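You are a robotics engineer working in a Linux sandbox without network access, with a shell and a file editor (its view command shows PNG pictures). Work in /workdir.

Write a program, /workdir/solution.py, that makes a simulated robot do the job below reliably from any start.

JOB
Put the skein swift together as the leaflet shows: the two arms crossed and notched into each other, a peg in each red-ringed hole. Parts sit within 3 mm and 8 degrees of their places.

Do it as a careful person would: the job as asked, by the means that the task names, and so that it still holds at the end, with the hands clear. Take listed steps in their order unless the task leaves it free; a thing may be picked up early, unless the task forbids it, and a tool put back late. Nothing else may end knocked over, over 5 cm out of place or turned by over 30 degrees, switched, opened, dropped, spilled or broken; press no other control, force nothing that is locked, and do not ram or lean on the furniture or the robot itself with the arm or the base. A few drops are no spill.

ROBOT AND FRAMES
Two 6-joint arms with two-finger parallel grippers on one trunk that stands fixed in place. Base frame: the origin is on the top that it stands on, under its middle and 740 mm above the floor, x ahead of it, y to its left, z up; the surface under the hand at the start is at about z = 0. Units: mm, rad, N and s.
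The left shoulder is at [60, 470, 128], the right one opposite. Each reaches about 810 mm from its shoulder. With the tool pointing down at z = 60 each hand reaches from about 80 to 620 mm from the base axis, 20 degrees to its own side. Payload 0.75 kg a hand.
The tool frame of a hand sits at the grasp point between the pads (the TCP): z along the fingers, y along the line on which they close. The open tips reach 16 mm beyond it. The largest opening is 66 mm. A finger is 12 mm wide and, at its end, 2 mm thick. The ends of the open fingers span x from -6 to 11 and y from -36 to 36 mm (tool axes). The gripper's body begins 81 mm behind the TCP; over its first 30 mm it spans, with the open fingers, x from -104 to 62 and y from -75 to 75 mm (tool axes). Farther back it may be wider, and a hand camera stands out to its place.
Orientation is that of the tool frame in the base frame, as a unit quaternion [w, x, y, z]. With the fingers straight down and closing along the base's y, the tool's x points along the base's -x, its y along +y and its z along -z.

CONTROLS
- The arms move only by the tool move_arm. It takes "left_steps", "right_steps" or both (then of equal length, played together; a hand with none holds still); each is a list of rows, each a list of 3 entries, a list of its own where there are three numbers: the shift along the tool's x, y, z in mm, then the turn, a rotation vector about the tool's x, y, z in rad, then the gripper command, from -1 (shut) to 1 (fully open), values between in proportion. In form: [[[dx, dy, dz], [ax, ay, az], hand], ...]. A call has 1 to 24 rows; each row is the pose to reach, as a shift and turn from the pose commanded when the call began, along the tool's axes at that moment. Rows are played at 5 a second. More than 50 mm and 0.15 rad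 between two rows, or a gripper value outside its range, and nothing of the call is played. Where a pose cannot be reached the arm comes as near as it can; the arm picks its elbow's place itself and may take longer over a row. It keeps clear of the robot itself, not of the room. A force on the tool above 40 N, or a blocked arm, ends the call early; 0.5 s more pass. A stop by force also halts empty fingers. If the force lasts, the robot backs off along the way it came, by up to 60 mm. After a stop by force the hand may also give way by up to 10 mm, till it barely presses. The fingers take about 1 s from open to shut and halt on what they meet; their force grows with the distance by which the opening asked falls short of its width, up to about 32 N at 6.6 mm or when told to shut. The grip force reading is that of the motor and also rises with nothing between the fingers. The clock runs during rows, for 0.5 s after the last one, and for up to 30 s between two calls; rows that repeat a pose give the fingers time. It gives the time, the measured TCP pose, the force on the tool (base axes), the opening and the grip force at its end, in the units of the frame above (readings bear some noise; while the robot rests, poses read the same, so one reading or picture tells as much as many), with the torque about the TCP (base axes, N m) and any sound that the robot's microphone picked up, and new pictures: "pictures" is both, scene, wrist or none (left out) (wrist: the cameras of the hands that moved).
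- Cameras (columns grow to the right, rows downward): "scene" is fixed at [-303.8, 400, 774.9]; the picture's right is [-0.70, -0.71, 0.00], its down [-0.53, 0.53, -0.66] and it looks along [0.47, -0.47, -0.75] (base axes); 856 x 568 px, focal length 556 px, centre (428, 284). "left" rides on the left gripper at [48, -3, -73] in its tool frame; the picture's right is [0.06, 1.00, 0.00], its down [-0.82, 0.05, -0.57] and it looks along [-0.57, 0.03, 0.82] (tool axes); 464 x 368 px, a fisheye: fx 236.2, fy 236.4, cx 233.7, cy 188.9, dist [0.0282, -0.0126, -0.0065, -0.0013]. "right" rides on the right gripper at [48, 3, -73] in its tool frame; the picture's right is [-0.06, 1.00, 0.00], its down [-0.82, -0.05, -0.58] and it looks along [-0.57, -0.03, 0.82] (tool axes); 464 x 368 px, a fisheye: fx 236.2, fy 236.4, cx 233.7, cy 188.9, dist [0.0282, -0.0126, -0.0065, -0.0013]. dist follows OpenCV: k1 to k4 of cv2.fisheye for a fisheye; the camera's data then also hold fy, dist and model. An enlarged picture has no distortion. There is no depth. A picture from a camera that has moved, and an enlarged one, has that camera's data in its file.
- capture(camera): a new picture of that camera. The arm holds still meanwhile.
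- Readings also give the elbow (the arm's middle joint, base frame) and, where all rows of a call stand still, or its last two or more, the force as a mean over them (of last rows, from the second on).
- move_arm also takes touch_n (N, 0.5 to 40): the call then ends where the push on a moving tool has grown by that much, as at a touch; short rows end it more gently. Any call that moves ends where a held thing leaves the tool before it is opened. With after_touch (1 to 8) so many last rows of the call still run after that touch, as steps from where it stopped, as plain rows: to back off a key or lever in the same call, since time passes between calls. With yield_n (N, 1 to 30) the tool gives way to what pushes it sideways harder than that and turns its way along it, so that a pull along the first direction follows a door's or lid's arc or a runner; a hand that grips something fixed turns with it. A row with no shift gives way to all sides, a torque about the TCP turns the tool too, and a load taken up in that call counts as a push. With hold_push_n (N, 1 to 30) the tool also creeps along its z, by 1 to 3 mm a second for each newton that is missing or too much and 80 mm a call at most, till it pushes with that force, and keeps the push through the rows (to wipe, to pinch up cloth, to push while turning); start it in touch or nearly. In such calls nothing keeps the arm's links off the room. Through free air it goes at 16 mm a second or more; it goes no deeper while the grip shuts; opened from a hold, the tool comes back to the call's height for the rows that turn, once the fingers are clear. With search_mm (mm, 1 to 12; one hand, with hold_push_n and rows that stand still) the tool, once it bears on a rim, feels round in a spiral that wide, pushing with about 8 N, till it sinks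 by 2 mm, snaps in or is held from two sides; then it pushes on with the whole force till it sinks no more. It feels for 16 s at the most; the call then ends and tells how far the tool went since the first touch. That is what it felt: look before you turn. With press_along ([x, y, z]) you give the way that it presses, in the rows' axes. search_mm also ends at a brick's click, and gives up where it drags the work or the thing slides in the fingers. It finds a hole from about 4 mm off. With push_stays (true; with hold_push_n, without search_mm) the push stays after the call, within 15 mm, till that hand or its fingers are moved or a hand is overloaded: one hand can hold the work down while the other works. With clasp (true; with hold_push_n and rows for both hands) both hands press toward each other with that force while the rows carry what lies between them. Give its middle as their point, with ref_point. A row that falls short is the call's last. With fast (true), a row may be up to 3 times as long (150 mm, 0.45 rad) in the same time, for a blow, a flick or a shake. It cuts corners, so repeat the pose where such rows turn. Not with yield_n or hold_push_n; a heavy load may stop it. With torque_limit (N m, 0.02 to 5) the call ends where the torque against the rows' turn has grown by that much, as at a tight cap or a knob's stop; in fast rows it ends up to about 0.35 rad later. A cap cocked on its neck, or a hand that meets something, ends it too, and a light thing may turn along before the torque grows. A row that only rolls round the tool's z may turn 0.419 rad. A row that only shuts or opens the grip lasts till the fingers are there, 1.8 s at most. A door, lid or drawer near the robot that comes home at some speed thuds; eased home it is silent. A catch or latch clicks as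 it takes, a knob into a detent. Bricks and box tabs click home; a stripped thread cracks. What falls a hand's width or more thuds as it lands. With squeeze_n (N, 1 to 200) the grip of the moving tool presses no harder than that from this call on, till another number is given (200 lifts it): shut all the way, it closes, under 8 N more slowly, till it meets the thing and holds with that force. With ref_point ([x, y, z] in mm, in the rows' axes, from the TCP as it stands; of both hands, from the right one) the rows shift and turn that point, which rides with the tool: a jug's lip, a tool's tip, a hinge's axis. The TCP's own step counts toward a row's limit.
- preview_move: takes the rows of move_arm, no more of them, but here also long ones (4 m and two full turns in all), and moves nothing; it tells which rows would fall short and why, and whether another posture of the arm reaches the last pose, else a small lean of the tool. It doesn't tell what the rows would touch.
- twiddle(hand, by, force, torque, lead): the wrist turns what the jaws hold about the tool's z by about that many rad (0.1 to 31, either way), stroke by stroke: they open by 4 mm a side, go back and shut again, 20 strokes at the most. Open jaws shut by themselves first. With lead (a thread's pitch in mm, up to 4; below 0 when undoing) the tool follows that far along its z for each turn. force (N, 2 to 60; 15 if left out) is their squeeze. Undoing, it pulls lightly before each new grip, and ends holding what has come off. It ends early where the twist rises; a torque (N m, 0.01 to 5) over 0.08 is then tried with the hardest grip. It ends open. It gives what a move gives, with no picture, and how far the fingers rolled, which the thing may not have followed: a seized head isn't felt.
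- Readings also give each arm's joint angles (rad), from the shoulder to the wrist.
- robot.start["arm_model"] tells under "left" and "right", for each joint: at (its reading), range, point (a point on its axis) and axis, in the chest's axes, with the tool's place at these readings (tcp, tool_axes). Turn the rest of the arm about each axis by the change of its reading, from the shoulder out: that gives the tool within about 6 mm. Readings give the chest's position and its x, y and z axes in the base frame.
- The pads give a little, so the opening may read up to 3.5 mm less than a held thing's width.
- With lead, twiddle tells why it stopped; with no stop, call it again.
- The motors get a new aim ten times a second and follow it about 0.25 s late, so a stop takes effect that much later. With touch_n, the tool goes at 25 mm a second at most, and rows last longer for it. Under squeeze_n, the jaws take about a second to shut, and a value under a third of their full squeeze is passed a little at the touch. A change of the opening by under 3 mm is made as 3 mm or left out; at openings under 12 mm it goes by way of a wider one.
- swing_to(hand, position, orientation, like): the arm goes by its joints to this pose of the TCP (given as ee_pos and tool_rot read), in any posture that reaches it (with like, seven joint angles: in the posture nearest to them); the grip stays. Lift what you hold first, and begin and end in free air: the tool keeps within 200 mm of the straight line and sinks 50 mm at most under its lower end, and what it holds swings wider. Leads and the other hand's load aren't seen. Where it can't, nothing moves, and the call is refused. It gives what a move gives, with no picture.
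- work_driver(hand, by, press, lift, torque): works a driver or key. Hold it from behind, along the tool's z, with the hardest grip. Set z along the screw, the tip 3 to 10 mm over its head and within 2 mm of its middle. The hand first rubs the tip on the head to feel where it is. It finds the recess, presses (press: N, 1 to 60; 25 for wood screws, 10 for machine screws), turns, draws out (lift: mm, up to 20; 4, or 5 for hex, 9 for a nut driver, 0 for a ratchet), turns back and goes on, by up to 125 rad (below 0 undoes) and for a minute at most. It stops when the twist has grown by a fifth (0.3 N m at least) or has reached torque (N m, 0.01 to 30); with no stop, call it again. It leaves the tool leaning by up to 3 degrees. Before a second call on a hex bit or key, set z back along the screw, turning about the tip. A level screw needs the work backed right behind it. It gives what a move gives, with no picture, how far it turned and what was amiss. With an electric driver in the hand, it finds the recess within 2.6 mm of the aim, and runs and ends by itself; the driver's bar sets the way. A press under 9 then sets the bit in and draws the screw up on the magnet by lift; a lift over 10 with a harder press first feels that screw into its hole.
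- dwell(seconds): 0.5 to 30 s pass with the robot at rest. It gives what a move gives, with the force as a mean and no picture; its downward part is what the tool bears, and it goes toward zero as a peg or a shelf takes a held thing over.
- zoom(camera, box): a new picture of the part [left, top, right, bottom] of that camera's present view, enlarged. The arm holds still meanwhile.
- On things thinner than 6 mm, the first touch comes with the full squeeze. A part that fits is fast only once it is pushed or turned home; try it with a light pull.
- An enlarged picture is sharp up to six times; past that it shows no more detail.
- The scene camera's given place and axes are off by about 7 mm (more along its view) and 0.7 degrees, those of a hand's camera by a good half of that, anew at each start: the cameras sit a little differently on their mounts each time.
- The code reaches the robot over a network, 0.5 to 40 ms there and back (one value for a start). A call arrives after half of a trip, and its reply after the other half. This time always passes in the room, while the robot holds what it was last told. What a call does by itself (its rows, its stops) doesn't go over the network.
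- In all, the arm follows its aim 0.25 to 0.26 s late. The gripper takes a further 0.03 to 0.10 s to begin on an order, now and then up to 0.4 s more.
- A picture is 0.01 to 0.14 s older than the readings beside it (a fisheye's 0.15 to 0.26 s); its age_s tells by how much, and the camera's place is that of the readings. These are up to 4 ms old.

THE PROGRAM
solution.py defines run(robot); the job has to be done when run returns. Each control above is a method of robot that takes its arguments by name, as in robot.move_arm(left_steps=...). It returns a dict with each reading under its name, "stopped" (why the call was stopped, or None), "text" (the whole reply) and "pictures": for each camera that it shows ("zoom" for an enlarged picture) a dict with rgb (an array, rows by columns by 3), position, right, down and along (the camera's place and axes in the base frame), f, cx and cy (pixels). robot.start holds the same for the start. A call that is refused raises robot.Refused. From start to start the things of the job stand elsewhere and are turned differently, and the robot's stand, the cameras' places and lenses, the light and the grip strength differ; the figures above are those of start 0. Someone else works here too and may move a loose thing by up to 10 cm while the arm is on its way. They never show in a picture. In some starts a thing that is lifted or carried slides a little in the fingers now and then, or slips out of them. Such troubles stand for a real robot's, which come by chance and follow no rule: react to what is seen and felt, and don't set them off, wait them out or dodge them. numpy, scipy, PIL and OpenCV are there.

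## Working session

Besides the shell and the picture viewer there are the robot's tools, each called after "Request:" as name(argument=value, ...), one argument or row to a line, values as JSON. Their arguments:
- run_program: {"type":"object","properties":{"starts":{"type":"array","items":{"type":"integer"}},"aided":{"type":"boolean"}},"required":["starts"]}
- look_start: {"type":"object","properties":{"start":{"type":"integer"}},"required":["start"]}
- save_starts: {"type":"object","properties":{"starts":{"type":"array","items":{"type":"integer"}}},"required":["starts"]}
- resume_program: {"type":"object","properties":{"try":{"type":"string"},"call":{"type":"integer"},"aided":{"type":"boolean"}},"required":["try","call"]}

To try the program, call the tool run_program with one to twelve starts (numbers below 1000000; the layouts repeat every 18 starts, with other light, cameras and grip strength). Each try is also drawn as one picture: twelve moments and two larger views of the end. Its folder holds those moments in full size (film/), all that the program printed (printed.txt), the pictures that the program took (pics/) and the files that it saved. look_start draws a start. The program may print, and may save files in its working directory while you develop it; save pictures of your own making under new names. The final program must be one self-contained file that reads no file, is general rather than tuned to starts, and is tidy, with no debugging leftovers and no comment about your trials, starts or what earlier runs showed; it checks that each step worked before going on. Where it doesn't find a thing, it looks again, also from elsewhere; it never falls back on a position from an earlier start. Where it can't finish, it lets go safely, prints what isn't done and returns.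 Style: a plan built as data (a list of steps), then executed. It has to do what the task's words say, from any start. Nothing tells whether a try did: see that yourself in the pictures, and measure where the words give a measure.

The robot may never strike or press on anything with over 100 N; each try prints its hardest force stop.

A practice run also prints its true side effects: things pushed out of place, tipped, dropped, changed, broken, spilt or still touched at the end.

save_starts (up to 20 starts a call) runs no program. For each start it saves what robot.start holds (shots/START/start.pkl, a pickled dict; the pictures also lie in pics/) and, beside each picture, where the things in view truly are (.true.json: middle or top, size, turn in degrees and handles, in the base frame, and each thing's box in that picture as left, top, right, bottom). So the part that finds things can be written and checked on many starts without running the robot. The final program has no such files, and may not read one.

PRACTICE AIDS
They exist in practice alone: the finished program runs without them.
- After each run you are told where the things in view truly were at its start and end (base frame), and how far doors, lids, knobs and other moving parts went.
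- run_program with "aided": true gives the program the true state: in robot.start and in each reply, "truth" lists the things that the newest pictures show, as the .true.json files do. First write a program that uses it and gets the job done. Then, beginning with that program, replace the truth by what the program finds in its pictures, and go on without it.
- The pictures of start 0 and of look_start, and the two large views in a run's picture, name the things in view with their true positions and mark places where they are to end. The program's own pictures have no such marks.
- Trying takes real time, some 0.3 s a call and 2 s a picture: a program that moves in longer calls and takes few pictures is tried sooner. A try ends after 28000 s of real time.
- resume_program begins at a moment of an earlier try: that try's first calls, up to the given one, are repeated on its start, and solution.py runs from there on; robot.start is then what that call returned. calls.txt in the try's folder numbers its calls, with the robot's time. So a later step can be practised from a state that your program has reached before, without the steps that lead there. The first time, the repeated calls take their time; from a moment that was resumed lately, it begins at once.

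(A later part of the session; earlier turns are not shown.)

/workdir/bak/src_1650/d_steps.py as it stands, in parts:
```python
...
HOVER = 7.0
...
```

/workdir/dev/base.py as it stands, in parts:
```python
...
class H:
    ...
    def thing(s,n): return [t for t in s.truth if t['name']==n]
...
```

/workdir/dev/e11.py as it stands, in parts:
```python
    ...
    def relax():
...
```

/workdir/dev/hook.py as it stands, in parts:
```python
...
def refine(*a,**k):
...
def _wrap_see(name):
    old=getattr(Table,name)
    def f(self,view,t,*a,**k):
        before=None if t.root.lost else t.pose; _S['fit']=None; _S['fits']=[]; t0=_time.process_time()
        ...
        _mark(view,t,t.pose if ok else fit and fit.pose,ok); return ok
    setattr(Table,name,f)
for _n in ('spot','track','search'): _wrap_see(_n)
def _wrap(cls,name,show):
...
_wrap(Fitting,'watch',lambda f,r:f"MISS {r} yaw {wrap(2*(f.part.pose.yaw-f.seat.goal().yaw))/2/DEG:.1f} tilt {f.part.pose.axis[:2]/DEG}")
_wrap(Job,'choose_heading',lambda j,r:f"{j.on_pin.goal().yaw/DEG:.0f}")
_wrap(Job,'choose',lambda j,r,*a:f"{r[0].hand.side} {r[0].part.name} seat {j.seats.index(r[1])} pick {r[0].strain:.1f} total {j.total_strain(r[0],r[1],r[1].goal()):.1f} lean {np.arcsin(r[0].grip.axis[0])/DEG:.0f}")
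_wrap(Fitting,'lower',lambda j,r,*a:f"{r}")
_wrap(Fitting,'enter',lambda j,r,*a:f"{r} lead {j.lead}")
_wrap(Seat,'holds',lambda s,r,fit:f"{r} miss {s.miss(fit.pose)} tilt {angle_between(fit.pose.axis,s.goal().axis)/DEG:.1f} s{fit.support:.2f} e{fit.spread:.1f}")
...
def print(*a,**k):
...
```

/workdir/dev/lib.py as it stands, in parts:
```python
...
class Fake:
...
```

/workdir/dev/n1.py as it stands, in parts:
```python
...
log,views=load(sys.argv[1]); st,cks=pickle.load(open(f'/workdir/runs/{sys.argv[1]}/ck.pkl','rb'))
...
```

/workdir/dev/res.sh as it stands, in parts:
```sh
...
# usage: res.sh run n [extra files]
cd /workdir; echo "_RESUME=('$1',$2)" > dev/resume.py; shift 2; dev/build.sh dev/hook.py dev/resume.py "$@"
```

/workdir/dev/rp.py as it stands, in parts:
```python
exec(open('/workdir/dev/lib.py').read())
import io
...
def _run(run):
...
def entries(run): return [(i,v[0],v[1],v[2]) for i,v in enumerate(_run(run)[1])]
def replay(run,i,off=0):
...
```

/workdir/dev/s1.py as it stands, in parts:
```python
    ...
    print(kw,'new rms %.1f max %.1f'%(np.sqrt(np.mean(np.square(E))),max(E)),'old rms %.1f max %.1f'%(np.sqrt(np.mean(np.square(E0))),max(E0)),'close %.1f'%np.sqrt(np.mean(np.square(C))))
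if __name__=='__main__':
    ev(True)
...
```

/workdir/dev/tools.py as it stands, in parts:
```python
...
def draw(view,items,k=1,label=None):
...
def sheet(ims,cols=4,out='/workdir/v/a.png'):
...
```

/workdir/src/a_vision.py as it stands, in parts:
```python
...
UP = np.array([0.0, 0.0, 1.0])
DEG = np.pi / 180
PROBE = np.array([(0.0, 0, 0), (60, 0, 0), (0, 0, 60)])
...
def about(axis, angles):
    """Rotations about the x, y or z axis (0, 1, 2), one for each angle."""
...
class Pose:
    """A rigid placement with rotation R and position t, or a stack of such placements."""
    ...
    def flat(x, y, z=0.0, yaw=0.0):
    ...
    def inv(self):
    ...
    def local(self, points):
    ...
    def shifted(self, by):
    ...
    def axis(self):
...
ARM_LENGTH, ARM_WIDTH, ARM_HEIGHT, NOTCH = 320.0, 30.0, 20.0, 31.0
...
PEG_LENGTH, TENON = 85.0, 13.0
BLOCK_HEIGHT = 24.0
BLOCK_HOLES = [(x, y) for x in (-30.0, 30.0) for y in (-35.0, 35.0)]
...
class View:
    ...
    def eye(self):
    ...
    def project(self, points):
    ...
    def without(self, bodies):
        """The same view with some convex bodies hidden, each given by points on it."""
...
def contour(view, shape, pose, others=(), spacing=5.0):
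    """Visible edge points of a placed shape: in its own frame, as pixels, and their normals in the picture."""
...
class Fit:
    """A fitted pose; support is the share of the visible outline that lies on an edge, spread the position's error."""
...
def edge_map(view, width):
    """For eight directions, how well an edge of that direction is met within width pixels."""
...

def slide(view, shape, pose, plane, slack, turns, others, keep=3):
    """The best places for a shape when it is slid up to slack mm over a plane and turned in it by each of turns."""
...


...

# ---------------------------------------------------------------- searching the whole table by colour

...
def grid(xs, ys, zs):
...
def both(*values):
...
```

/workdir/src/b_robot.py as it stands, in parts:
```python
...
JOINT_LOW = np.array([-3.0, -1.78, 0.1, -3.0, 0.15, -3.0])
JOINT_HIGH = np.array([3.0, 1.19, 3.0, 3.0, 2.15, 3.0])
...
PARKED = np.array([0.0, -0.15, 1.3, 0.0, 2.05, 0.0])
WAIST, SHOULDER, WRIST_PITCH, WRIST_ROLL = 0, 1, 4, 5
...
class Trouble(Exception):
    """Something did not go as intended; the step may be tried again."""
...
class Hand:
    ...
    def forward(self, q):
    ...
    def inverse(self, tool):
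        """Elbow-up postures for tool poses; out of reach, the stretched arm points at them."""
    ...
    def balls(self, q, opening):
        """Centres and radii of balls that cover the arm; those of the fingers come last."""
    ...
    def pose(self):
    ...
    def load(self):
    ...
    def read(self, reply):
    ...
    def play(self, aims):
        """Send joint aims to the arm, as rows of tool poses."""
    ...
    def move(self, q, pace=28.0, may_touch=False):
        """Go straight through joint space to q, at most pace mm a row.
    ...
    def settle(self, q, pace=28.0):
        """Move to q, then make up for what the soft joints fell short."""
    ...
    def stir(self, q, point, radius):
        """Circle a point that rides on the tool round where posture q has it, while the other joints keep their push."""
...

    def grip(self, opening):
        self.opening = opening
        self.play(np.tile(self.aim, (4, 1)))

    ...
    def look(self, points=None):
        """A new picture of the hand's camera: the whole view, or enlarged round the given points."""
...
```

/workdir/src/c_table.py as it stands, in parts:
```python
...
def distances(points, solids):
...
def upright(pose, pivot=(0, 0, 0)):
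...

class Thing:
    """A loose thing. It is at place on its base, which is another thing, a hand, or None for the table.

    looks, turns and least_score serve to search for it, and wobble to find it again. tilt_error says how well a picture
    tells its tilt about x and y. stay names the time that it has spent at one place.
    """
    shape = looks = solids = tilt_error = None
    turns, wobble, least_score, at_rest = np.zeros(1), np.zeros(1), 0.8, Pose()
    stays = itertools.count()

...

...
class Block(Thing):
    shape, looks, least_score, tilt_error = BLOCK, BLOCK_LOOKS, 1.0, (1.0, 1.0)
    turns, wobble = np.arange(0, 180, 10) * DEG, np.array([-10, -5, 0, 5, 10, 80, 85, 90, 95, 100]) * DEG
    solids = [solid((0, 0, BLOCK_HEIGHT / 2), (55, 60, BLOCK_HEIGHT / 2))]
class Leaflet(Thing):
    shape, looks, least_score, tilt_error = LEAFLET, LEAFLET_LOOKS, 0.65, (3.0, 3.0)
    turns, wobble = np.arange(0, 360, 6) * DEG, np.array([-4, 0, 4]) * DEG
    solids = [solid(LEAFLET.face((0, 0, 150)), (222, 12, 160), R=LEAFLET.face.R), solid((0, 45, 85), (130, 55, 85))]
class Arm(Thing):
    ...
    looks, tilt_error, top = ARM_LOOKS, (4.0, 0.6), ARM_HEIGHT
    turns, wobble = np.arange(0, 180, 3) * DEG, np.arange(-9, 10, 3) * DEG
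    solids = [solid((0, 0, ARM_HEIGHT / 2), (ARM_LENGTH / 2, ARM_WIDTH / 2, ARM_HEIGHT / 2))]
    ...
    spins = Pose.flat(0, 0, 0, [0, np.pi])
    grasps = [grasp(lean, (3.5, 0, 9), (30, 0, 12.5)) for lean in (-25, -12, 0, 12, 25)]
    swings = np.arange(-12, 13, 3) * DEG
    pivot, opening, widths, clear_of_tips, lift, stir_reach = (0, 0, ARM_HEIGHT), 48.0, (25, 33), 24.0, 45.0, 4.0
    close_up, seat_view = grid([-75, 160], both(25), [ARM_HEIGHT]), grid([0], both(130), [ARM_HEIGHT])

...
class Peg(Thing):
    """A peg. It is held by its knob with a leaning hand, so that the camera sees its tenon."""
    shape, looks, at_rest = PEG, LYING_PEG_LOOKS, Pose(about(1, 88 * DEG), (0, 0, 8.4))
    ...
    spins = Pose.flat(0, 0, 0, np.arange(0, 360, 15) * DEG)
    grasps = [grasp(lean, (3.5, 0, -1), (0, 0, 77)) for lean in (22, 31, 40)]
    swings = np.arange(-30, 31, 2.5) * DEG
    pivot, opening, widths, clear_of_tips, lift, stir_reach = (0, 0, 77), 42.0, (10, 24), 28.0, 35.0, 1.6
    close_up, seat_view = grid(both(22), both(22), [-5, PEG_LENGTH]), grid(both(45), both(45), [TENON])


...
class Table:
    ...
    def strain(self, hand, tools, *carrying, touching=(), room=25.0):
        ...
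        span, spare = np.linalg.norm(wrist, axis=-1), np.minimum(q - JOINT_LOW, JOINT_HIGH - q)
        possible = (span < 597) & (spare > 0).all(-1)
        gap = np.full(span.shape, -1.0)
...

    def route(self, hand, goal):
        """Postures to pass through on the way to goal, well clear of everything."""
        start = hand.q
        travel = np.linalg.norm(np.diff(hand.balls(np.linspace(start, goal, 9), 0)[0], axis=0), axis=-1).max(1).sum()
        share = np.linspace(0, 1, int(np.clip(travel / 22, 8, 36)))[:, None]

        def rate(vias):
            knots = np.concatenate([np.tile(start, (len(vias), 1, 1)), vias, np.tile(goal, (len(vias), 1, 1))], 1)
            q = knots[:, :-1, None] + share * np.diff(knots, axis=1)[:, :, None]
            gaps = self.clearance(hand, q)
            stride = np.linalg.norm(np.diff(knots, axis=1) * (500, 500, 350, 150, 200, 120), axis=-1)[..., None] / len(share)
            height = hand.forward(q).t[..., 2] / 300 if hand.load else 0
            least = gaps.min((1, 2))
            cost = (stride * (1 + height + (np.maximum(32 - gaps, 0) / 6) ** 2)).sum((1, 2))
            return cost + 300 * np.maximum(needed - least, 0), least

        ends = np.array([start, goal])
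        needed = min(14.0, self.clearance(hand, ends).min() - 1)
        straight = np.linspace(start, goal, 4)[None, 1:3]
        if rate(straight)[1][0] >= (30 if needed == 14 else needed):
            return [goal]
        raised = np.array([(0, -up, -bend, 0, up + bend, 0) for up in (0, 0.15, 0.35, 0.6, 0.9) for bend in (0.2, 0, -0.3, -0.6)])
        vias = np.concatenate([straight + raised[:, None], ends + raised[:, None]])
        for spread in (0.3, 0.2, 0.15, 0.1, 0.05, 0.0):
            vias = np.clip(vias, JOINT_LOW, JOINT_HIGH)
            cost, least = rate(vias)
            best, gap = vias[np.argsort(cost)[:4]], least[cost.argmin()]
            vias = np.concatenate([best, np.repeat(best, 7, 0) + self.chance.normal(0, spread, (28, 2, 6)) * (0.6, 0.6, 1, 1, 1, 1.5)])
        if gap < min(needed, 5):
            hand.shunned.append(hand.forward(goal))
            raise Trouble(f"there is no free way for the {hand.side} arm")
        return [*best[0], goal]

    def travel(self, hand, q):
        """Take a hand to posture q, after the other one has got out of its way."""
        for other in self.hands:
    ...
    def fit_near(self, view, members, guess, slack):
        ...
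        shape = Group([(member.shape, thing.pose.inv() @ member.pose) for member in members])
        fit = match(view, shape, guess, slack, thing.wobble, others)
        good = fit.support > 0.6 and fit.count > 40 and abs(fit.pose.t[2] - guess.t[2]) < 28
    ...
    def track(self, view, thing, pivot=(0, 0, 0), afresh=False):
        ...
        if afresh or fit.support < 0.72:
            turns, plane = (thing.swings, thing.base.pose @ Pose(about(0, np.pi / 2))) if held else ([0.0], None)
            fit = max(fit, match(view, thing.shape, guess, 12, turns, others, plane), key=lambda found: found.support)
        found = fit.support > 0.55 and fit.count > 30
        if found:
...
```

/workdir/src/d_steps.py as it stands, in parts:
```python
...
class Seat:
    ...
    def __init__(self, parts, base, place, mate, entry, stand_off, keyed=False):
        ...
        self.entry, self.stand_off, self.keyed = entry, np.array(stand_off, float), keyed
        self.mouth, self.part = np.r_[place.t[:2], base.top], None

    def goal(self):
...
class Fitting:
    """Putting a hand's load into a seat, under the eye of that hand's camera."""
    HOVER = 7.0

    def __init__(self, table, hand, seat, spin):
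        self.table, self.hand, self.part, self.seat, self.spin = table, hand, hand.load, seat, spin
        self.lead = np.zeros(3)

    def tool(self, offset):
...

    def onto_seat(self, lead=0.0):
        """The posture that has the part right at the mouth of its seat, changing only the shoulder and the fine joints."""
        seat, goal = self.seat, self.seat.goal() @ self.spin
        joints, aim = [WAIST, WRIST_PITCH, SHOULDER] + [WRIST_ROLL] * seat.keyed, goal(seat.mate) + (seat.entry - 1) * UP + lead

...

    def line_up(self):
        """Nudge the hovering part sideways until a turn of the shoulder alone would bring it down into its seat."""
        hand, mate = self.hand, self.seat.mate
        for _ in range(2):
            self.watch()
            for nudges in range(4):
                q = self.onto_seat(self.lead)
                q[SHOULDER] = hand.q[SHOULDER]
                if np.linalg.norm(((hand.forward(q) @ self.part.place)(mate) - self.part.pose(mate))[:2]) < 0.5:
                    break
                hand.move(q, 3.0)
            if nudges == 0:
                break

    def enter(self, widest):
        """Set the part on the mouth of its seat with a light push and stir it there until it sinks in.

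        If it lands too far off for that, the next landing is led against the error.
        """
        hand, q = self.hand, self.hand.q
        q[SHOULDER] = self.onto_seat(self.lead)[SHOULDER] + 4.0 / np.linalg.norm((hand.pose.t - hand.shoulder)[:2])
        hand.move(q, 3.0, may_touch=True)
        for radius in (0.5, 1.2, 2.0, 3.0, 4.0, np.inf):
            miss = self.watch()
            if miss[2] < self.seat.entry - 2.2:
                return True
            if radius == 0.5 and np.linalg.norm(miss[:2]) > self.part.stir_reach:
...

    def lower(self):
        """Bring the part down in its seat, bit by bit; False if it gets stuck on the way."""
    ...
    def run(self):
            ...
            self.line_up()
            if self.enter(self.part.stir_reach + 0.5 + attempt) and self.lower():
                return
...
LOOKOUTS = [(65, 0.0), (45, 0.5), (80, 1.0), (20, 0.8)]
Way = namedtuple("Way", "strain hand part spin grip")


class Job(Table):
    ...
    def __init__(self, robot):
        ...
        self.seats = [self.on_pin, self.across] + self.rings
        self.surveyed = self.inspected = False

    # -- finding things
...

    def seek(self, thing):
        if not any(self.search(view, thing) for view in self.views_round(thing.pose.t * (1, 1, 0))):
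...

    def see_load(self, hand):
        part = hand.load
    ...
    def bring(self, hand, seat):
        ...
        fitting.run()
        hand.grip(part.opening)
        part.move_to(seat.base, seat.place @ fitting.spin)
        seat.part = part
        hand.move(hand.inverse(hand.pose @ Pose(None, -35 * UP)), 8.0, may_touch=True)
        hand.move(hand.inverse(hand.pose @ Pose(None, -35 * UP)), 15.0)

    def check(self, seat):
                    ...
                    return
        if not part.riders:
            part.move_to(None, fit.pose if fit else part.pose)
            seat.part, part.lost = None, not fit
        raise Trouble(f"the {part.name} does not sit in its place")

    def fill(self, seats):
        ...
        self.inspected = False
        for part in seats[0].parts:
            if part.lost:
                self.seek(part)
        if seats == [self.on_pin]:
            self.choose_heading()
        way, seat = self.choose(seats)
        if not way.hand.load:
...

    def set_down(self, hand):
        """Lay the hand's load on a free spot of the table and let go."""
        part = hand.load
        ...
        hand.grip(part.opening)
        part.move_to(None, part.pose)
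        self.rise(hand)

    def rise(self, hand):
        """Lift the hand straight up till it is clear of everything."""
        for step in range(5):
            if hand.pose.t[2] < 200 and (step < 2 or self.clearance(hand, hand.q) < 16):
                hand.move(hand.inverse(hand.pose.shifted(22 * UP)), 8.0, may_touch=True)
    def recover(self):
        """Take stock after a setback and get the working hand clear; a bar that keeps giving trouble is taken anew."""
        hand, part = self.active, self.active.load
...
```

```bash
cd /workdir && cat > dev/ed.py <<'EOF'
def ed(path,*pairs):
    s=open('/workdir/'+path).read()
    for a,b in zip(pairs[::2],pairs[1::2]):
        assert s.count(a)==1,(s.count(a),a[:80]); s=s.replace(a,b)
    open('/workdir/'+path,'w').write(s)
def between(path,a,b,new):
    s=open('/workdir/'+path).read(); assert s.count(a)==1,(s.count(a),a); i=s.index(a); j=s.index(b,i+len(a)); open('/workdir/'+path,'w').write(s[:i]+new+s[j:])
EOF
python3 - <<'EOF'
exec(open('/workdir/dev/ed.py').read())
between('src/a_vision.py','def slide(','# ---------------------------------------------------------------- searching','''def slide(view, shape, guesses, plane, slack, others, keep=3):
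    """The best places for a shape when each of the guessed poses is slid up to slack mm along the plane's x and y."""
    scale = view.focal[0] / np.linalg.norm(guesses[0].t - view.eye)
    step = max(slack / 14, 1.5, 1.5 / scale)
    maps = edge_map(view, int(np.clip(round(0.6 * step * scale), 1, 8)))
    ticks = np.arange(-slack, slack + step / 2, step)
    shifts = np.array([(x, y, 0) for x in ticks for y in ticks if np.hypot(x, y) <= slack * 1.05]) @ plane.T
    found = []
    for guess in guesses:
        points, _, normals = contour(view, shape, guess, others, spacing=8.0)
        if len(points) < 12:
            continue
        pick = np.linspace(0, len(points) - 1, min(len(points), 220)).astype(int)
        lane = np.round(np.arctan2(normals[pick, 1], normals[pick, 0]) * 8 / np.pi).astype(int) % 8
        at = np.clip(np.round(view.project(guess(points[pick]) + shifts[:, None])), -1, view.size).astype(int) + 1
        merit = maps[lane, at[..., 1], at[..., 0]].mean(1)
        found += [(merit[i], guess.shifted(shifts[i])) for i in np.argsort(-merit)[:40]]
    best = []
    for _, place in sorted(found, key=lambda item: -item[0]):
        if len(best) < keep and all(np.abs(place(PROBE) - other(PROBE)).max() > 2.5 * step for other in best):
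            best.append(place)
    return best


def match(view, shape, guesses, slack, others, plane=np.eye(3)):
    """Find a shape within slack mm of one of the guessed poses, which may also be a little off in tilt and height."""
    def polish(guess, reaches):
        return refine([view], shape, guess, reaches, others, (3, 3, 10), (30, 30, 10))

    fits = [(polish(place, (8, 5, 3)), place.t[2]) for place in slide(view, shape, guesses, plane, slack, others)]
    if not fits:
        return Fit(guesses[0])
    best, _ = max(fits, key=lambda item: item[0].support - 0.02 * ((item[0].pose.t[2] - item[1]) / 10) ** 2)
    return polish(best.pose, (4, 2))


''')
ed('src/b_robot.py','''    def grip(self, opening):
''','''    def relax(self):
        """Put each aim in the middle of its joint's friction, so that no joint is about to slip."""
        self.play(np.tile(self.reading + self.lags.mean(0), (2, 1)))

    def grip(self, opening):
''')
ed('src/c_table.py','''class Thing:
    """A loose thing. It is at place on its base, which is another thing, a hand, or None for the table.

    looks, turns and least_score serve to search for it, and wobble to find it again. tilt_error says how well a picture
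    tells its tilt about x and y. stay names the time that it has spent at one place.
    """
    shape = looks = solids = tilt_error = None
    turns, wobble, least_score, at_rest = np.zeros(1), np.zeros(1), 0.8, Pose()
''','''def rocked(pivot=(0, 0, 0), x=(0,), y=(0,), z=(0,)):
    """A stack of poses: turned about a pivot by each combination of these angles, in degrees about x, y and z."""
    x, y, z = grid(x, y, z).T * DEG
    R = about(2, z) @ about(1, y) @ about(0, x)
    return Pose(R, pivot - R @ pivot)


class Thing:
    """A loose thing. It is at place on its base, which is another thing, a hand, or None for the table.

    looks, turns and least_score serve to search for it, wobble to find it again and sways to follow it. tilt_error says
    how well a picture tells its tilt about x and y. stay names the time that it has spent at one place.
    """
    shape = looks = solids = tilt_error = None
    turns, least_score, at_rest, wobble, sways = np.zeros(1), 0.8, Pose(), rocked(), rocked()
''',
'''np.arange(0, 180, 10) * DEG, np.array([-10, -5, 0, 5, 10, 80, 85, 90, 95, 100]) * DEG''','''np.arange(0, 180, 10) * DEG, rocked(z=[-10, -5, 0, 5, 10, 80, 85, 90, 95, 100])''',
'''np.arange(0, 360, 6) * DEG, np.array([-4, 0, 4]) * DEG''','''np.arange(0, 360, 6) * DEG, rocked(z=[-4, 0, 4])''',
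'''np.arange(0, 180, 3) * DEG, np.arange(-9, 10, 3) * DEG''','''np.arange(0, 180, 3) * DEG, rocked(z=range(-9, 10, 3))''',
'''    grasps = [grasp(lean, (3.5, 0, 9), (30, 0, 12.5)) for lean in (-25, -12, 0, 12, 25)]
    swings = np.arange(-12, 13, 3) * DEG
    pivot, opening, widths, clear_of_tips, lift, stir_reach = (0, 0, ARM_HEIGHT), 48.0, (25, 33), 24.0, 45.0, 4.0
''','''    grasps = [(grasp(lean, (3.5, 0, 9), (30, 0, 12.5)), 0.0) for lean in (-25, -12, 0, 12, 25)]
    forks = [grasp(lean, (3.5, 0, 9), (x, 0, 12.5)) for x in (70, 100, 140) for lean in (-25, 0, 25)]
    pivot, opening, widths, clear_of_tips, lift, stir_reach, patience = (0, 0, ARM_HEIGHT), 48.0, (25, 33), 24.0, 45.0, 4.0, 3
    sways = rocked(pivot, y=range(-12, 13, 3), z=range(-6, 7, 3))
''',
'''    """A peg. It is held by its knob with a leaning hand, so that the camera sees its tenon."""''','''    """A peg. It is held with a leaning hand, so that the camera sees its tenon: by its knob, or if need be by its shaft."""''',
'''    grasps = [grasp(lean, (3.5, 0, -1), (0, 0, 77)) for lean in (22, 31, 40)]
    swings = np.arange(-30, 31, 2.5) * DEG
    pivot, opening, widths, clear_of_tips, lift, stir_reach = (0, 0, 77), 42.0, (10, 24), 28.0, 35.0, 1.6
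    close_up, seat_view = grid(both(22), both(22), [-5, PEG_LENGTH]), grid(both(45), both(45), [TENON])
''','''    grasps = ([(grasp(lean, (3.5, 0, -1), (0, 0, 77)), 0.0) for lean in (22, 31, 40)] +
              [(grasp(lean, (3.5, 0, 10), (0, 0, 48)), 5.0) for lean in (55, 65)])
    pivot, opening, widths, clear_of_tips, lift, stir_reach, patience = (0, 0, 77), 42.0, (7, 24), 28.0, 35.0, 2.0, 6
    wobble = sways = rocked(pivot, x=range(-12, 13, 3), y=range(-28, 29, 4))
    close_up, seat_view = grid(both(22), both(22), [-5, PEG_LENGTH]), grid(both(45), both(45), [TENON])

    def put(self, pose):
        """It has play in its hole, so it does not take its base along."""
        self.place = self.base.pose.inv() @ pose if self.base else pose
''',
'''span < 597''','''span < 600''',
'''fit = match(view, shape, guess, slack, thing.wobble, others)''','''fit = match(view, shape, guess @ thing.wobble, slack, others)''',
'''            turns, plane = (thing.swings, thing.base.pose @ Pose(about(0, np.pi / 2))) if held else ([0.0], None)
            fit = max(fit, match(view, thing.shape, guess, 12, turns, others, plane), key=lambda found: found.support)
''','''            plane = thing.base.pose.R @ about(0, np.pi / 2) if held else np.eye(3)
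            fit = max(fit, match(view, thing.shape, guess @ thing.sways, 12, others, plane), key=lambda found: found.support)
''')
between('src/c_table.py','    def route(self','    def travel(','''    def route(self, hand, goal):
        """Postures to pass through on the way to goal, well clear of everything; less room will do only right by its ends."""
        start, ends = hand.q, np.array([hand.q, goal])
        end_gaps, end_points = self.clearance(hand, ends), hand.forward(ends)(2.5 * PROBE)
        travel = np.linalg.norm(np.diff(hand.balls(np.linspace(start, goal, 9), 0)[0], axis=0), axis=-1).max(1).sum()
        share = np.linspace(0, 1, int(np.clip(travel / 22, 8, 36)))[:, None]

        def rate(vias):
            """The cost of each way, and by how much it falls short of ample and of bare room."""
            knots = np.concatenate([np.tile(start, (len(vias), 1, 1)), vias, np.tile(goal, (len(vias), 1, 1))], 1)
            q = knots[:, :-1, None] + share * np.diff(knots, axis=1)[:, :, None]
            gaps, tools = self.clearance(hand, q), hand.forward(q)
            away = np.linalg.norm(tools(2.5 * PROBE)[..., None, :, :] - end_points, axis=-1).max(-1)
            allowed = (end_gaps - 1.5 + 0.3 * away).min(-1)
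            ample, fair, bare = (np.maximum(np.minimum(allowed, room) - gaps, 0).max((1, 2)) for room in (30, 17, 5))
            stride = np.linalg.norm(np.diff(knots, axis=1) * (500, 500, 350, 150, 200, 120), axis=-1)[..., None] / len(share)
            height = tools.t[..., 2] / 300 if hand.load else 0
            return (stride * (1 + height + (np.maximum(32 - gaps, 0) / 6) ** 2)).sum((1, 2)) + 300 * fair, ample, bare

        straight = np.linspace(start, goal, 4)[None, 1:3]
        if not rate(straight)[1][0]:
            return [goal]
        raised = np.array([(0, -up, -bend, 0, up + bend, 0) for up in (0, 0.15, 0.35, 0.6, 0.9) for bend in (0.2, 0, -0.3, -0.6)])
        vias = np.concatenate([straight + raised[:, None], ends + raised[:, None]])
        for spread in (0.3, 0.2, 0.15, 0.1, 0.05, 0.0):
            vias = np.clip(vias, JOINT_LOW, JOINT_HIGH)
            cost, _, bare = rate(vias)
            best = vias[np.argsort(cost)[:4]]
            vias = np.concatenate([best, np.repeat(best, 7, 0) + self.chance.normal(0, spread, (28, 2, 6)) * (0.6, 0.6, 1, 1, 1, 1.5)])
        if bare[cost.argmin()] > 1:
            hand.shunned.append(hand.forward(goal))
            raise Trouble(f"there is no free way for the {hand.side} arm")
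        return [*best[0], goal]

''')
# ---- steps
ed('src/d_steps.py','''        self.mouth, self.part = np.r_[place.t[:2], base.top], None
''','''        self.mouth = np.r_[place.t[:2], base.top]

    @property
    def part(self):
        """The part that sits in it, if any."""
        return next((part for part in self.parts if part.base is self.base and np.linalg.norm(part.place.t - self.place.t) < 30), None)
''','''        self.lead = np.zeros(3)
''','','''def onto_seat(self, lead=0.0):''','''def onto_seat(self):''',''' * UP + lead''',''' * UP''',
'''self.enter(self.part.stir_reach + 0.5 + attempt)''','''self.enter(self.part.stir_reach + attempt)''',
'''    HOVER = 7.0''','''    HOVER = 8.0''',
'''Way = namedtuple("Way", "strain hand part spin grip")
''','''HEADINGS = np.arange(0, 360, 5) * DEG
TURNS = np.arange(-36, 37)
TURNED_TO = (np.arange(len(HEADINGS))[:, None] + TURNS) % len(HEADINGS)
Way = namedtuple("Way", "strain hand part spin grip")
''','''        self.surveyed = self.inspected = False
''','''        self.surveyed, self.inspected, self.missing = False, False, []
''')
between('src/d_steps.py','    def line_up(','    def lower(','''    def line_up(self):
        """Nudge the hovering part sideways until a turn of the shoulder alone would bring it down into its seat."""
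        hand, mate = self.hand, self.seat.mate
        self.watch()
        hand.relax()
        for tolerance in (0.7, 0.8, 0.9, 1.0, 1.2):
            q = self.onto_seat()
            q[SHOULDER] = hand.q[SHOULDER]
            if np.linalg.norm(((hand.forward(q) @ self.part.place)(mate) - self.part.pose(mate))[:2]) < tolerance:
                break
            hand.move(q, 3.0)
            hand.relax()

    def enter(self, widest):
        """Set the part on the mouth of its seat with a light push and stir it there until it sinks in."""
        hand, q = self.hand, self.hand.q
        q[SHOULDER] = self.onto_seat()[SHOULDER] + 4.0 / np.linalg.norm((hand.pose.t - hand.shoulder)[:2])
        hand.move(q, 3.0, may_touch=True)
        for radius in (0.5, 1.2, 2.0, 3.0, 4.0, np.inf):
            if self.watch()[2] < self.seat.entry - 2.2:
                return True
            if radius > widest:
                return False
            hand.stir(self.onto_seat(), self.part.place(self.seat.mate), radius)

''')
between('src/d_steps.py','    def seek(self','    def see_load(','''    def search_block(self, view, peg):
        """Look for a dropped peg where its colour does not tell: in the hole that it was over, or lying on the block."""
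        rest, block = view.without([hull for other in self.known([peg]) if other in self.pegs for hull in other.hulls(3)]), self.block.pose
        holes = [block @ Pose.flat(x, y, BLOCK_HEIGHT - TENON) for x, y in BLOCK_HOLES] + [seat.goal() for seat in self.rings]
        standing = min(holes, key=lambda hole: np.linalg.norm((hole.t - peg.pose.t)[:2])) @ rocked(x=(-8, 0, 8), y=(-8, 0, 8))
        lying = block @ Pose.flat(0, 0, BLOCK_HEIGHT, peg.turns) @ peg.at_rest.shifted((-PEG_LENGTH / 2, 0, 0))
        for guesses, slack in ((standing, 12), (lying, 56)):
            fit = match(rest, peg.shape, guesses, slack, self.others([peg]))
            if fit.support > 0.75 and fit.count > 30:
                peg.move_to(None, fit.pose)
                return True
        return False

    def seek(self, thing):
        return any(self.search(view, thing) or thing in self.pegs and view.hand and self.search_block(view, thing)
                   for view in self.views_round(thing.pose.t * (1, 1, 0)))

    def locate(self, hand, thing):
        """See a thing afresh from where the hand is; if it has gone from its place, start over."""
        before, view = thing.pose, hand.look(np.vstack(thing.hulls(45)))
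        if not self.spot(view, thing, 45):
            self.missing.append(thing.root)
        elif np.linalg.norm(thing.pose.t - before.t) < 25:
            return view
        raise Trouble(f"the {thing.name} is not where it was")

    # -- choosing

    def picking_strain(self, hand, part, grip):
        """The strain of taking a part with a grip, for each of its spins; the fingers should close level."""
        tools = upright(part.pose, part.pivot) @ part.spins @ grip
        at, before = (self.strain(hand, poses, part.opening, touching=(part, part.base, "table"), room=15.0)
                      for poses in (tools, tools @ Pose(None, -60 * UP)))
        slant = np.abs(tools.R[:, 2, 1])
        return np.where(slant < 0.3, at + 0.3 * before + (slant / 0.1) ** 2, np.inf)

    def seating_strain(self, hand, part, hold, seat, goals):
        """The strain of bringing a held part to each of the goals, in each of its spins."""
        poses = Pose(goals.R[..., None, :, :], goals.t[..., None, :]) @ part.spins
        touching = (seat.base, self.foot, self.dark, self.pale, "table")
        return sum(share * self.strain(hand, poses.shifted(UP * height) @ hold.inv(), part.opening, part, hold, touching=touching)
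                   for share, height in ((0.7, 0.0), (0.3, seat.entry + 25)))

    def pickings(self, parts):
        """For each hand and grip the best way to take one of the parts; one that is held comes first, then one that has strayed."""
        for hand in self.hands:
            if hand.load in parts:
                return [Way(0.0, hand, hand.load, Pose(), hand.load.place.inv())]
        ways, loose = [], [part for part in self.known() if part in parts and part.base in (None, self.block)]
        for hand, (grip, reluctance) in itertools.product(self.hands, parts[0].grasps if loose else []):
            strains = [(self.picking_strain(hand, part, grip) + reluctance - 10 * (part.base is None), part) for part in loose]
            strain, part = min(strains, key=lambda item: item[0].min())
            if np.isfinite(strain.min()):
                ways.append(Way(strain.min(), hand, part, part.spins[strain.argmin()], grip))
        return ways

    def total_strain(self, way, seat, goals):
        return way.strain + self.seating_strain(way.hand, way.part, way.grip.inv(), seat, goals).min(-1)

    def turning_strain(self, *bars):
        """The strain of each of TURNS from each of HEADINGS, given the bars' poses at these; infinite where they would hit something."""
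        cross = [self.dark, self.pale] + self.foot.family()
        solids = [solid for owner, solid in self.obstacles(self.active, None) if owner not in cross]
        gaps = np.min([(distances(poses(Arm.balls[:, :3]), solids) - Arm.balls[:, 3:]).min((1, 2)) for poses in bars], 0)
        free = (gaps > 3)[TURNED_TO] | (TURNS == 0)
        hits = np.cumsum(~free, axis=1)
        return np.where(free & (hits == hits[:, TURNS == 0]), 3.0 * (TURNS != 0) + 0.08 * np.abs(TURNS), np.inf)

    def best_turn(self):
        """How far the cross had best be turned for the next part, so that it and all later ones are easy to put in."""
        poses, strains = {self.foot: upright(self.foot.pose) @ Pose.flat(0, 0, 0, HEADINGS)}, {}
        for seat in self.seats:
            goals = poses[seat.parts[0]] = poses[seat.base] @ (seat.part or seat).place
            if not seat.part:
                by_way = [self.total_strain(way, seat, goals) for way in self.pickings(seat.parts)]
                strains[seat] = np.min([np.full(len(HEADINGS), 100.0)] + by_way, 0)

        def eased(turning, strain):
            return (turning + strain[TURNED_TO]).min(1)

        alone, crossed = self.turning_strain(poses[self.dark]), self.turning_strain(poses[self.dark], poses[self.pale])
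        rings = [strains[seat] for seat in self.rings if not seat.part]
        turning, strain = crossed[0], np.min(rings, 0)
        if not self.across.part:
            turning, strain = alone[0], strains[self.across] + sum(eased(crossed, ring) for ring in rings)
        if not self.on_pin.part:
            turning, strain = 0.0, strains[self.on_pin] + eased(alone, strain)
        return TURNS[np.argmin(turning + strain[TURNS])] * HEADINGS[1]

    def choose(self, seats):
        """The free seat that is easiest to fill, and the way to do it."""
        options = [(self.total_strain(way, seat, seat.goal()), way, seat) for way in self.pickings(seats[0].parts)
                   for seat in seats if not seat.part]
        strain, way, seat = min(options, key=lambda option: option[0], default=(np.inf, None, None))
        if np.isinf(strain):
            raise Trouble("no hand can fetch the part and bring it to its place")
        return way, seat

    # -- handling

    def approach(self, hand, part, spin, grip):
        """Bring the open fingers round a part, under the eye of the hand's camera."""
        def tool(back):
            return upright(part.pose, part.pivot) @ spin @ grip @ Pose(None, -back * UP)

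        hand.opening = part.opening
        self.travel(hand, hand.inverse(tool(70)))
        view = self.locate(hand, part.root if part in self.pegs else part)
        if np.isinf(self.picking_strain(hand, part, spin @ grip)[0]):
            raise Trouble(f"there is no room to take the {part.name} this way")
        for back in (part.clear_of_tips, 0, 0, 0, None):
            if not self.track(view, part, part.pivot):
                self.missing.append(part if part in self.pegs else part.root)
                raise Trouble(f"the {part.name} was lost from sight")
            if back is None or np.abs(tool(0).local(hand.pose.t) / (2.0, 1.0, 2.5)).max() < 1:
                break
            hand.settle(hand.inverse(tool(back)), 15.0)
            view = hand.look((part.pose @ spin)(part.close_up))

    def back_off(self, hand):
        hand.move(hand.inverse(hand.pose @ Pose(None, -35 * UP)), 8.0, may_touch=True)
        hand.move(hand.inverse(hand.pose @ Pose(None, -35 * UP)), 15.0)

    def turn_cross(self, angle):
        """Turn the cross on its pin, by a stroke of 50 degrees at most, with one of its arms loosely between the fingers."""
        angles, foot = np.linspace(0, np.clip(angle, -50 * DEG, 50 * DEG), 6), self.foot.pose
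        forks = list(itertools.product(self.hands, [seat.part for seat in (self.on_pin, self.across) if seat.part], Arm.forks))
        strains = 0
        for turned in angles[::-1]:
            self.foot.put(foot @ Pose.flat(0, 0, 0, turned))
            strains += np.array([self.picking_strain(*fork) for fork in forks])
        if np.isinf(strains.min()):
            raise Trouble("no hand can turn the cross")
        best, spin = np.unravel_index(strains.argmin(), strains.shape)
        hand, bar, grip = forks[best]
        self.approach(hand, bar, bar.spins[spin], grip)
        hand.grip(ARM_WIDTH + 6)
        tool, start = hand.pose, bar.pose
        for turned in about(2, angles[1:]):
            hand.move(hand.inverse(tool.turned(turned, start.t)), 6.0, may_touch=True)
            bar.put(start.turned(turned, start.t))
        hand.grip(bar.opening)
        self.back_off(hand)
        self.locate(hand, bar)

    def suit_heading(self):
        """Choose how the cross is to lie for the next part; if it is on the pin already, turn it there."""
        if not self.on_pin.part:
            self.foot.put(self.foot.pose @ Pose.flat(0, 0, 0, self.best_turn()))
            return
        for _ in range(4):
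            if any(hand.load for hand in self.hands) or not (angle := self.best_turn()):
                break
            self.turn_cross(angle)

    def pick(self, way):
        _, hand, part, spin, grip = way
        self.approach(hand, part, spin, grip)
        hand.grip(0.0)
        if not part.widths[0] < hand.width < part.widths[1]:
            raise Trouble(f"the fingers did not close on the {part.name}")
        part.move_to(hand, hand.pose.inv() @ part.pose @ spin)
        hand.setbacks = 0
        hand.settle(hand.inverse(hand.pose.shifted(part.lift * UP)), 8.0)

''')
ed('src/d_steps.py','''        seat.part = part
        hand.move(hand.inverse(hand.pose @ Pose(None, -35 * UP)), 8.0, may_touch=True)
        hand.move(hand.inverse(hand.pose @ Pose(None, -35 * UP)), 15.0)
''','''        self.back_off(hand)
''','''        if not part.riders:
            part.move_to(None, fit.pose if fit else part.pose)
            seat.part, part.lost = None, not fit
''','''        if fit and not part.riders:
            part.move_to(None, fit.pose)
        elif not part.riders:
            self.lose(part)
''','''        for part in seats[0].parts:
            if part.lost:
                self.seek(part)
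        if seats == [self.on_pin]:
            self.choose_heading()
''','''        self.suit_heading()
''','''    def set_down(self, hand):
''','''    def lose(self, part):
        part.move_to(None, part.pose)
        part.lost = True
        self.missing.append(part)

    def set_down(self, hand):
''','''        hand.grip(part.opening)
        part.move_to(None, part.pose)
        self.rise(hand)
''','''        hand.grip(part.opening)
        self.lose(part)
        self.rise(hand)
''','''get the working hand clear; a bar that keeps giving trouble is taken anew."""''','''get the working hand clear and seek what is missing.

        A part that keeps giving trouble is laid down, to be taken anew.
        """''','''after a setback and get''','''after a setback, get''',
'''            part.move_to(None, part.pose)
            part.lost = True
            hand.grip(part.opening)
        self.rise(hand)
        if isinstance(hand.load, Arm) and hand.setbacks >= 3:
            self.set_down(hand)
''','''            self.lose(part)
            hand.grip(part.opening)
        self.rise(hand)
        if hand.load and hand.setbacks >= part.patience:
            self.set_down(hand)
        self.missing = [thing for thing in dict.fromkeys(self.missing) if not self.seek(thing) and thing.lost]
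''')
ed('dev/hook.py','''_wrap(Job,'choose_heading',lambda j,r:f"{j.on_pin.goal().yaw/DEG:.0f}")''','''_wrap(Job,'best_turn',lambda j,r:f"{r/DEG:.0f} from {(j.dark.pose if j.on_pin.part else j.on_pin.goal()).yaw/DEG:.0f}")
_wrap(Job,'turn_cross',lambda j,r,a:f"{j.active.side} now {j.dark.pose.yaw/DEG:.0f}")
_wrap(Job,'seek',lambda j,r,t:f"{t.name} {bool(r)}")''','''f"{r} lead {j.lead}"''','''f"{r}"''',
'''for _n in ('spot','track','search'): _wrap_see(_n)''','''for _n in ('spot','track','search','search_block'): _wrap_see(_n)''',
'''    old=getattr(Table,name)
    def f(self,view''','''    old=getattr(Job,name)
    def f(self,view''','''    setattr(Table,name,f)''','''    setattr(Job,name,f)''')
EOF
cat > dev/p1.py <<'EOF'
exec(open('/workdir/dev/lib.py').read())
def mkjob(s):
    st,T=start(s); J=Job(Fake(st))
    for h in J.hands: h.reading=PARKED.copy()
    for t,n in ((J.foot,'foot'),(J.dark,'dark'),(J.pale,'pale'),(J.block,'block'),(J.leaflet,'leaflet')):
        if n in T: t.move_to(None,T[n])
    return J
def plan(J):
    o=''
    for seats in [[J.on_pin],[J.across]]+[J.rings]*4:
        a=J.best_turn(); J.foot.put(J.foot.pose@Pose.flat(0,0,0,a))
        if not J.on_pin.part: o+=f" head {J.on_pin.goal().yaw/DEG%180:.0f}"
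        elif a: o+=f" TURN{a/DEG:.0f}"
        try: w,seat=J.choose(seats)
        except Trouble: o+=' | NONE'; break
        o+=f" | {w.hand.side[0]}{np.arcsin(w.grip.axis[0])/DEG:.0f} {w.strain+10*(w.part.base is None):.0f}+{J.total_strain(w,seat,seat.goal())-w.strain:.0f}"
        w.part.move_to(seat.base,seat.place)
    return o
if __name__=='__main__':
  for s in map(int,sys.argv[1:]):
    J=mkjob(s); t0=time.time(); print(s,plan(J),f"{time.time()-t0:.1f}s {'' if not J.leaflet.lost else 'NOLEAF'}")
EOF
dev/build.sh dev/hook.py; python3 dev/p1.py $(seq 0 17)
```

```text
1787 solution.py
0  head 138 | l-12 0+1 | l-12 0+1 | r22 0+0 | r22 0+0 | r22 0+0 | r22 0+0 15.2s 
1  head 31 | l-12 0+1 | l-25 0+1 | r22 0+0 | r22 0+0 | r22 1+0 | r22 1+0 11.6s 
2  head 15 | l0 5+0 | r-25 0+1 | l22 0+0 | l22 1+0 | l31 1+0 | l22 1+0 12.4s NOLEAF
3  head 113 | l12 0+0 | l0 0+1 | r22 0+0 | r22 1+0 | r22 1+0 | r31 1+0 14.4s 
4  head 127 | l-12 0+1 | l-12 0+1 | r22 0+0 | r22 0+0 | r22 0+0 | r22 1+0 13.6s 
5  head 123 | l-12 0+1 | l-12 0+1 | r22 0+0 | r22 0+0 | r22 0+0 | r22 1+0 16.1s 
6  head 58 | r-12 0+1 | r-12 0+1 | l22 0+0 | l22 0+0 | l22 1+0 | l22 1+0 12.3s NOLEAF
7  head 49 | l-12 0+0 | l12 0+0 | r22 0+0 | r22 0+0 | r31 0+0 | r31 0+1 18.0s 
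8  head 50 | l-12 0+1 TURN-30 | l25 1+1 | r22 0+0 | r22 0+0 | r22 1+0 | r22 1+1 14.8s 
9  head 38 | l0 0+0 | l0 0+0 | r22 0+0 | r22 0+0 | r22 0+1 | r40 1+0 13.2s 
10  head 36 | l0 0+1 | l12 0+0 | r22 0+0 | r22 0+0 | r31 0+0 | r22 0+1 17.7s 
11  head 129 | l-12 0+1 | l-12 0+1 | r22 0+0 | r22 0+0 | r22 0+0 | r22 0+0 14.2s 
12  head 31 | l-12 0+1 | l-25 0+1 | r22 0+0 | r22 0+0 | r22 0+0 | r22 1+0 14.4s 
13  head 115 | r-25 0+2 TURN25 | r25 1+1 | l22 0+0 | l31 0+0 | l31 0+1 | l40 1+8 8.3s 
14  head 137 | l0 0+0 | l-25 0+1 | r22 0+0 | r22 0+0 | r40 1+0 | r40 1+1 13.9s 
15  head 124 | l-12 0+1 | l-12 0+1 | r22 0+0 | r22 0+0 | r22 1+0 | r22 1+0 11.6s 
16  head 36 | r0 0+0 | r-12 0+0 | l22 0+0 | l22 0+0 | l22 0+1 | l40 1+1 13.3s NOLEAF
17  head 29 | r-25 1+1 TURN-50 | r-25 1+1 | l22 0+0 | l31 0+0 | l40 1+1 | l40 1+3 8.5s 
```

```bash
cd /workdir && python3 - <<'EOF'
exec(open('/workdir/dev/rp.py').read())
ims=[]
for run,ns in (('016_start16',(191,194,198,204)),('016_start10',(180,182,237,242))):
    for i,n,name,tn in entries(run):
        if n in ns and name=='track' and 'peg' in tn:
            J,v,t=replay(run,i); t0=time.time(); ok=J.track(v,t,t.pivot,afresh=n==194); print(n,ok,t.pose.axis[:2]/DEG,round(time.time()-t0,1)); im=draw(v,[(t.shape,t.pose)],1,f"{run} {n} {tn}"); ims.append(cv2.resize(im,(300,int(300*im.shape[0]/im.shape[1]))))
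sheet(ims,4)
# clearance along the carry of start 16
i=[e[0] for e in entries('016_start16') if e[1]==194][0]; J,v,t=replay('016_start16',i); h=J.hands[0]; log=_run('016_start16')[0]
qs=[h.q.copy()]
for n in (195,196,197): h.read(log[n-1][2]); qs.append(h.q.copy())
for a,b in zip(qs,qs[1:]): print(J.clearance(h,np.linspace(a,b,14)).round())
EOF
```

```text
191 True [-0.34  0.29] 0.1
194 True [-0.29  1.3 ] 0.7
198 True [ 6.89 -0.73] 0.7
204 True [ 6.95 -0.94] 0.7
180 True [-10.29  -7.82] 0.5
182 True [-10.49  -7.81] 0.8
237 True [-10.85  -9.03] 0.5
242 True [-9.78 -7.77] 0.5
[23. 30. 36. 42. 48. 55. 62. 70. 78. 80. 75. 70. 65. 61.]
[61. 55. 49. 44. 41. 38. 38. 38. 41. 44. 48. 53. 58. 64.]
[64. 66. 69. 67. 63. 60. 58. 55. 49. 44. 38. 32. 26. 20.]
```

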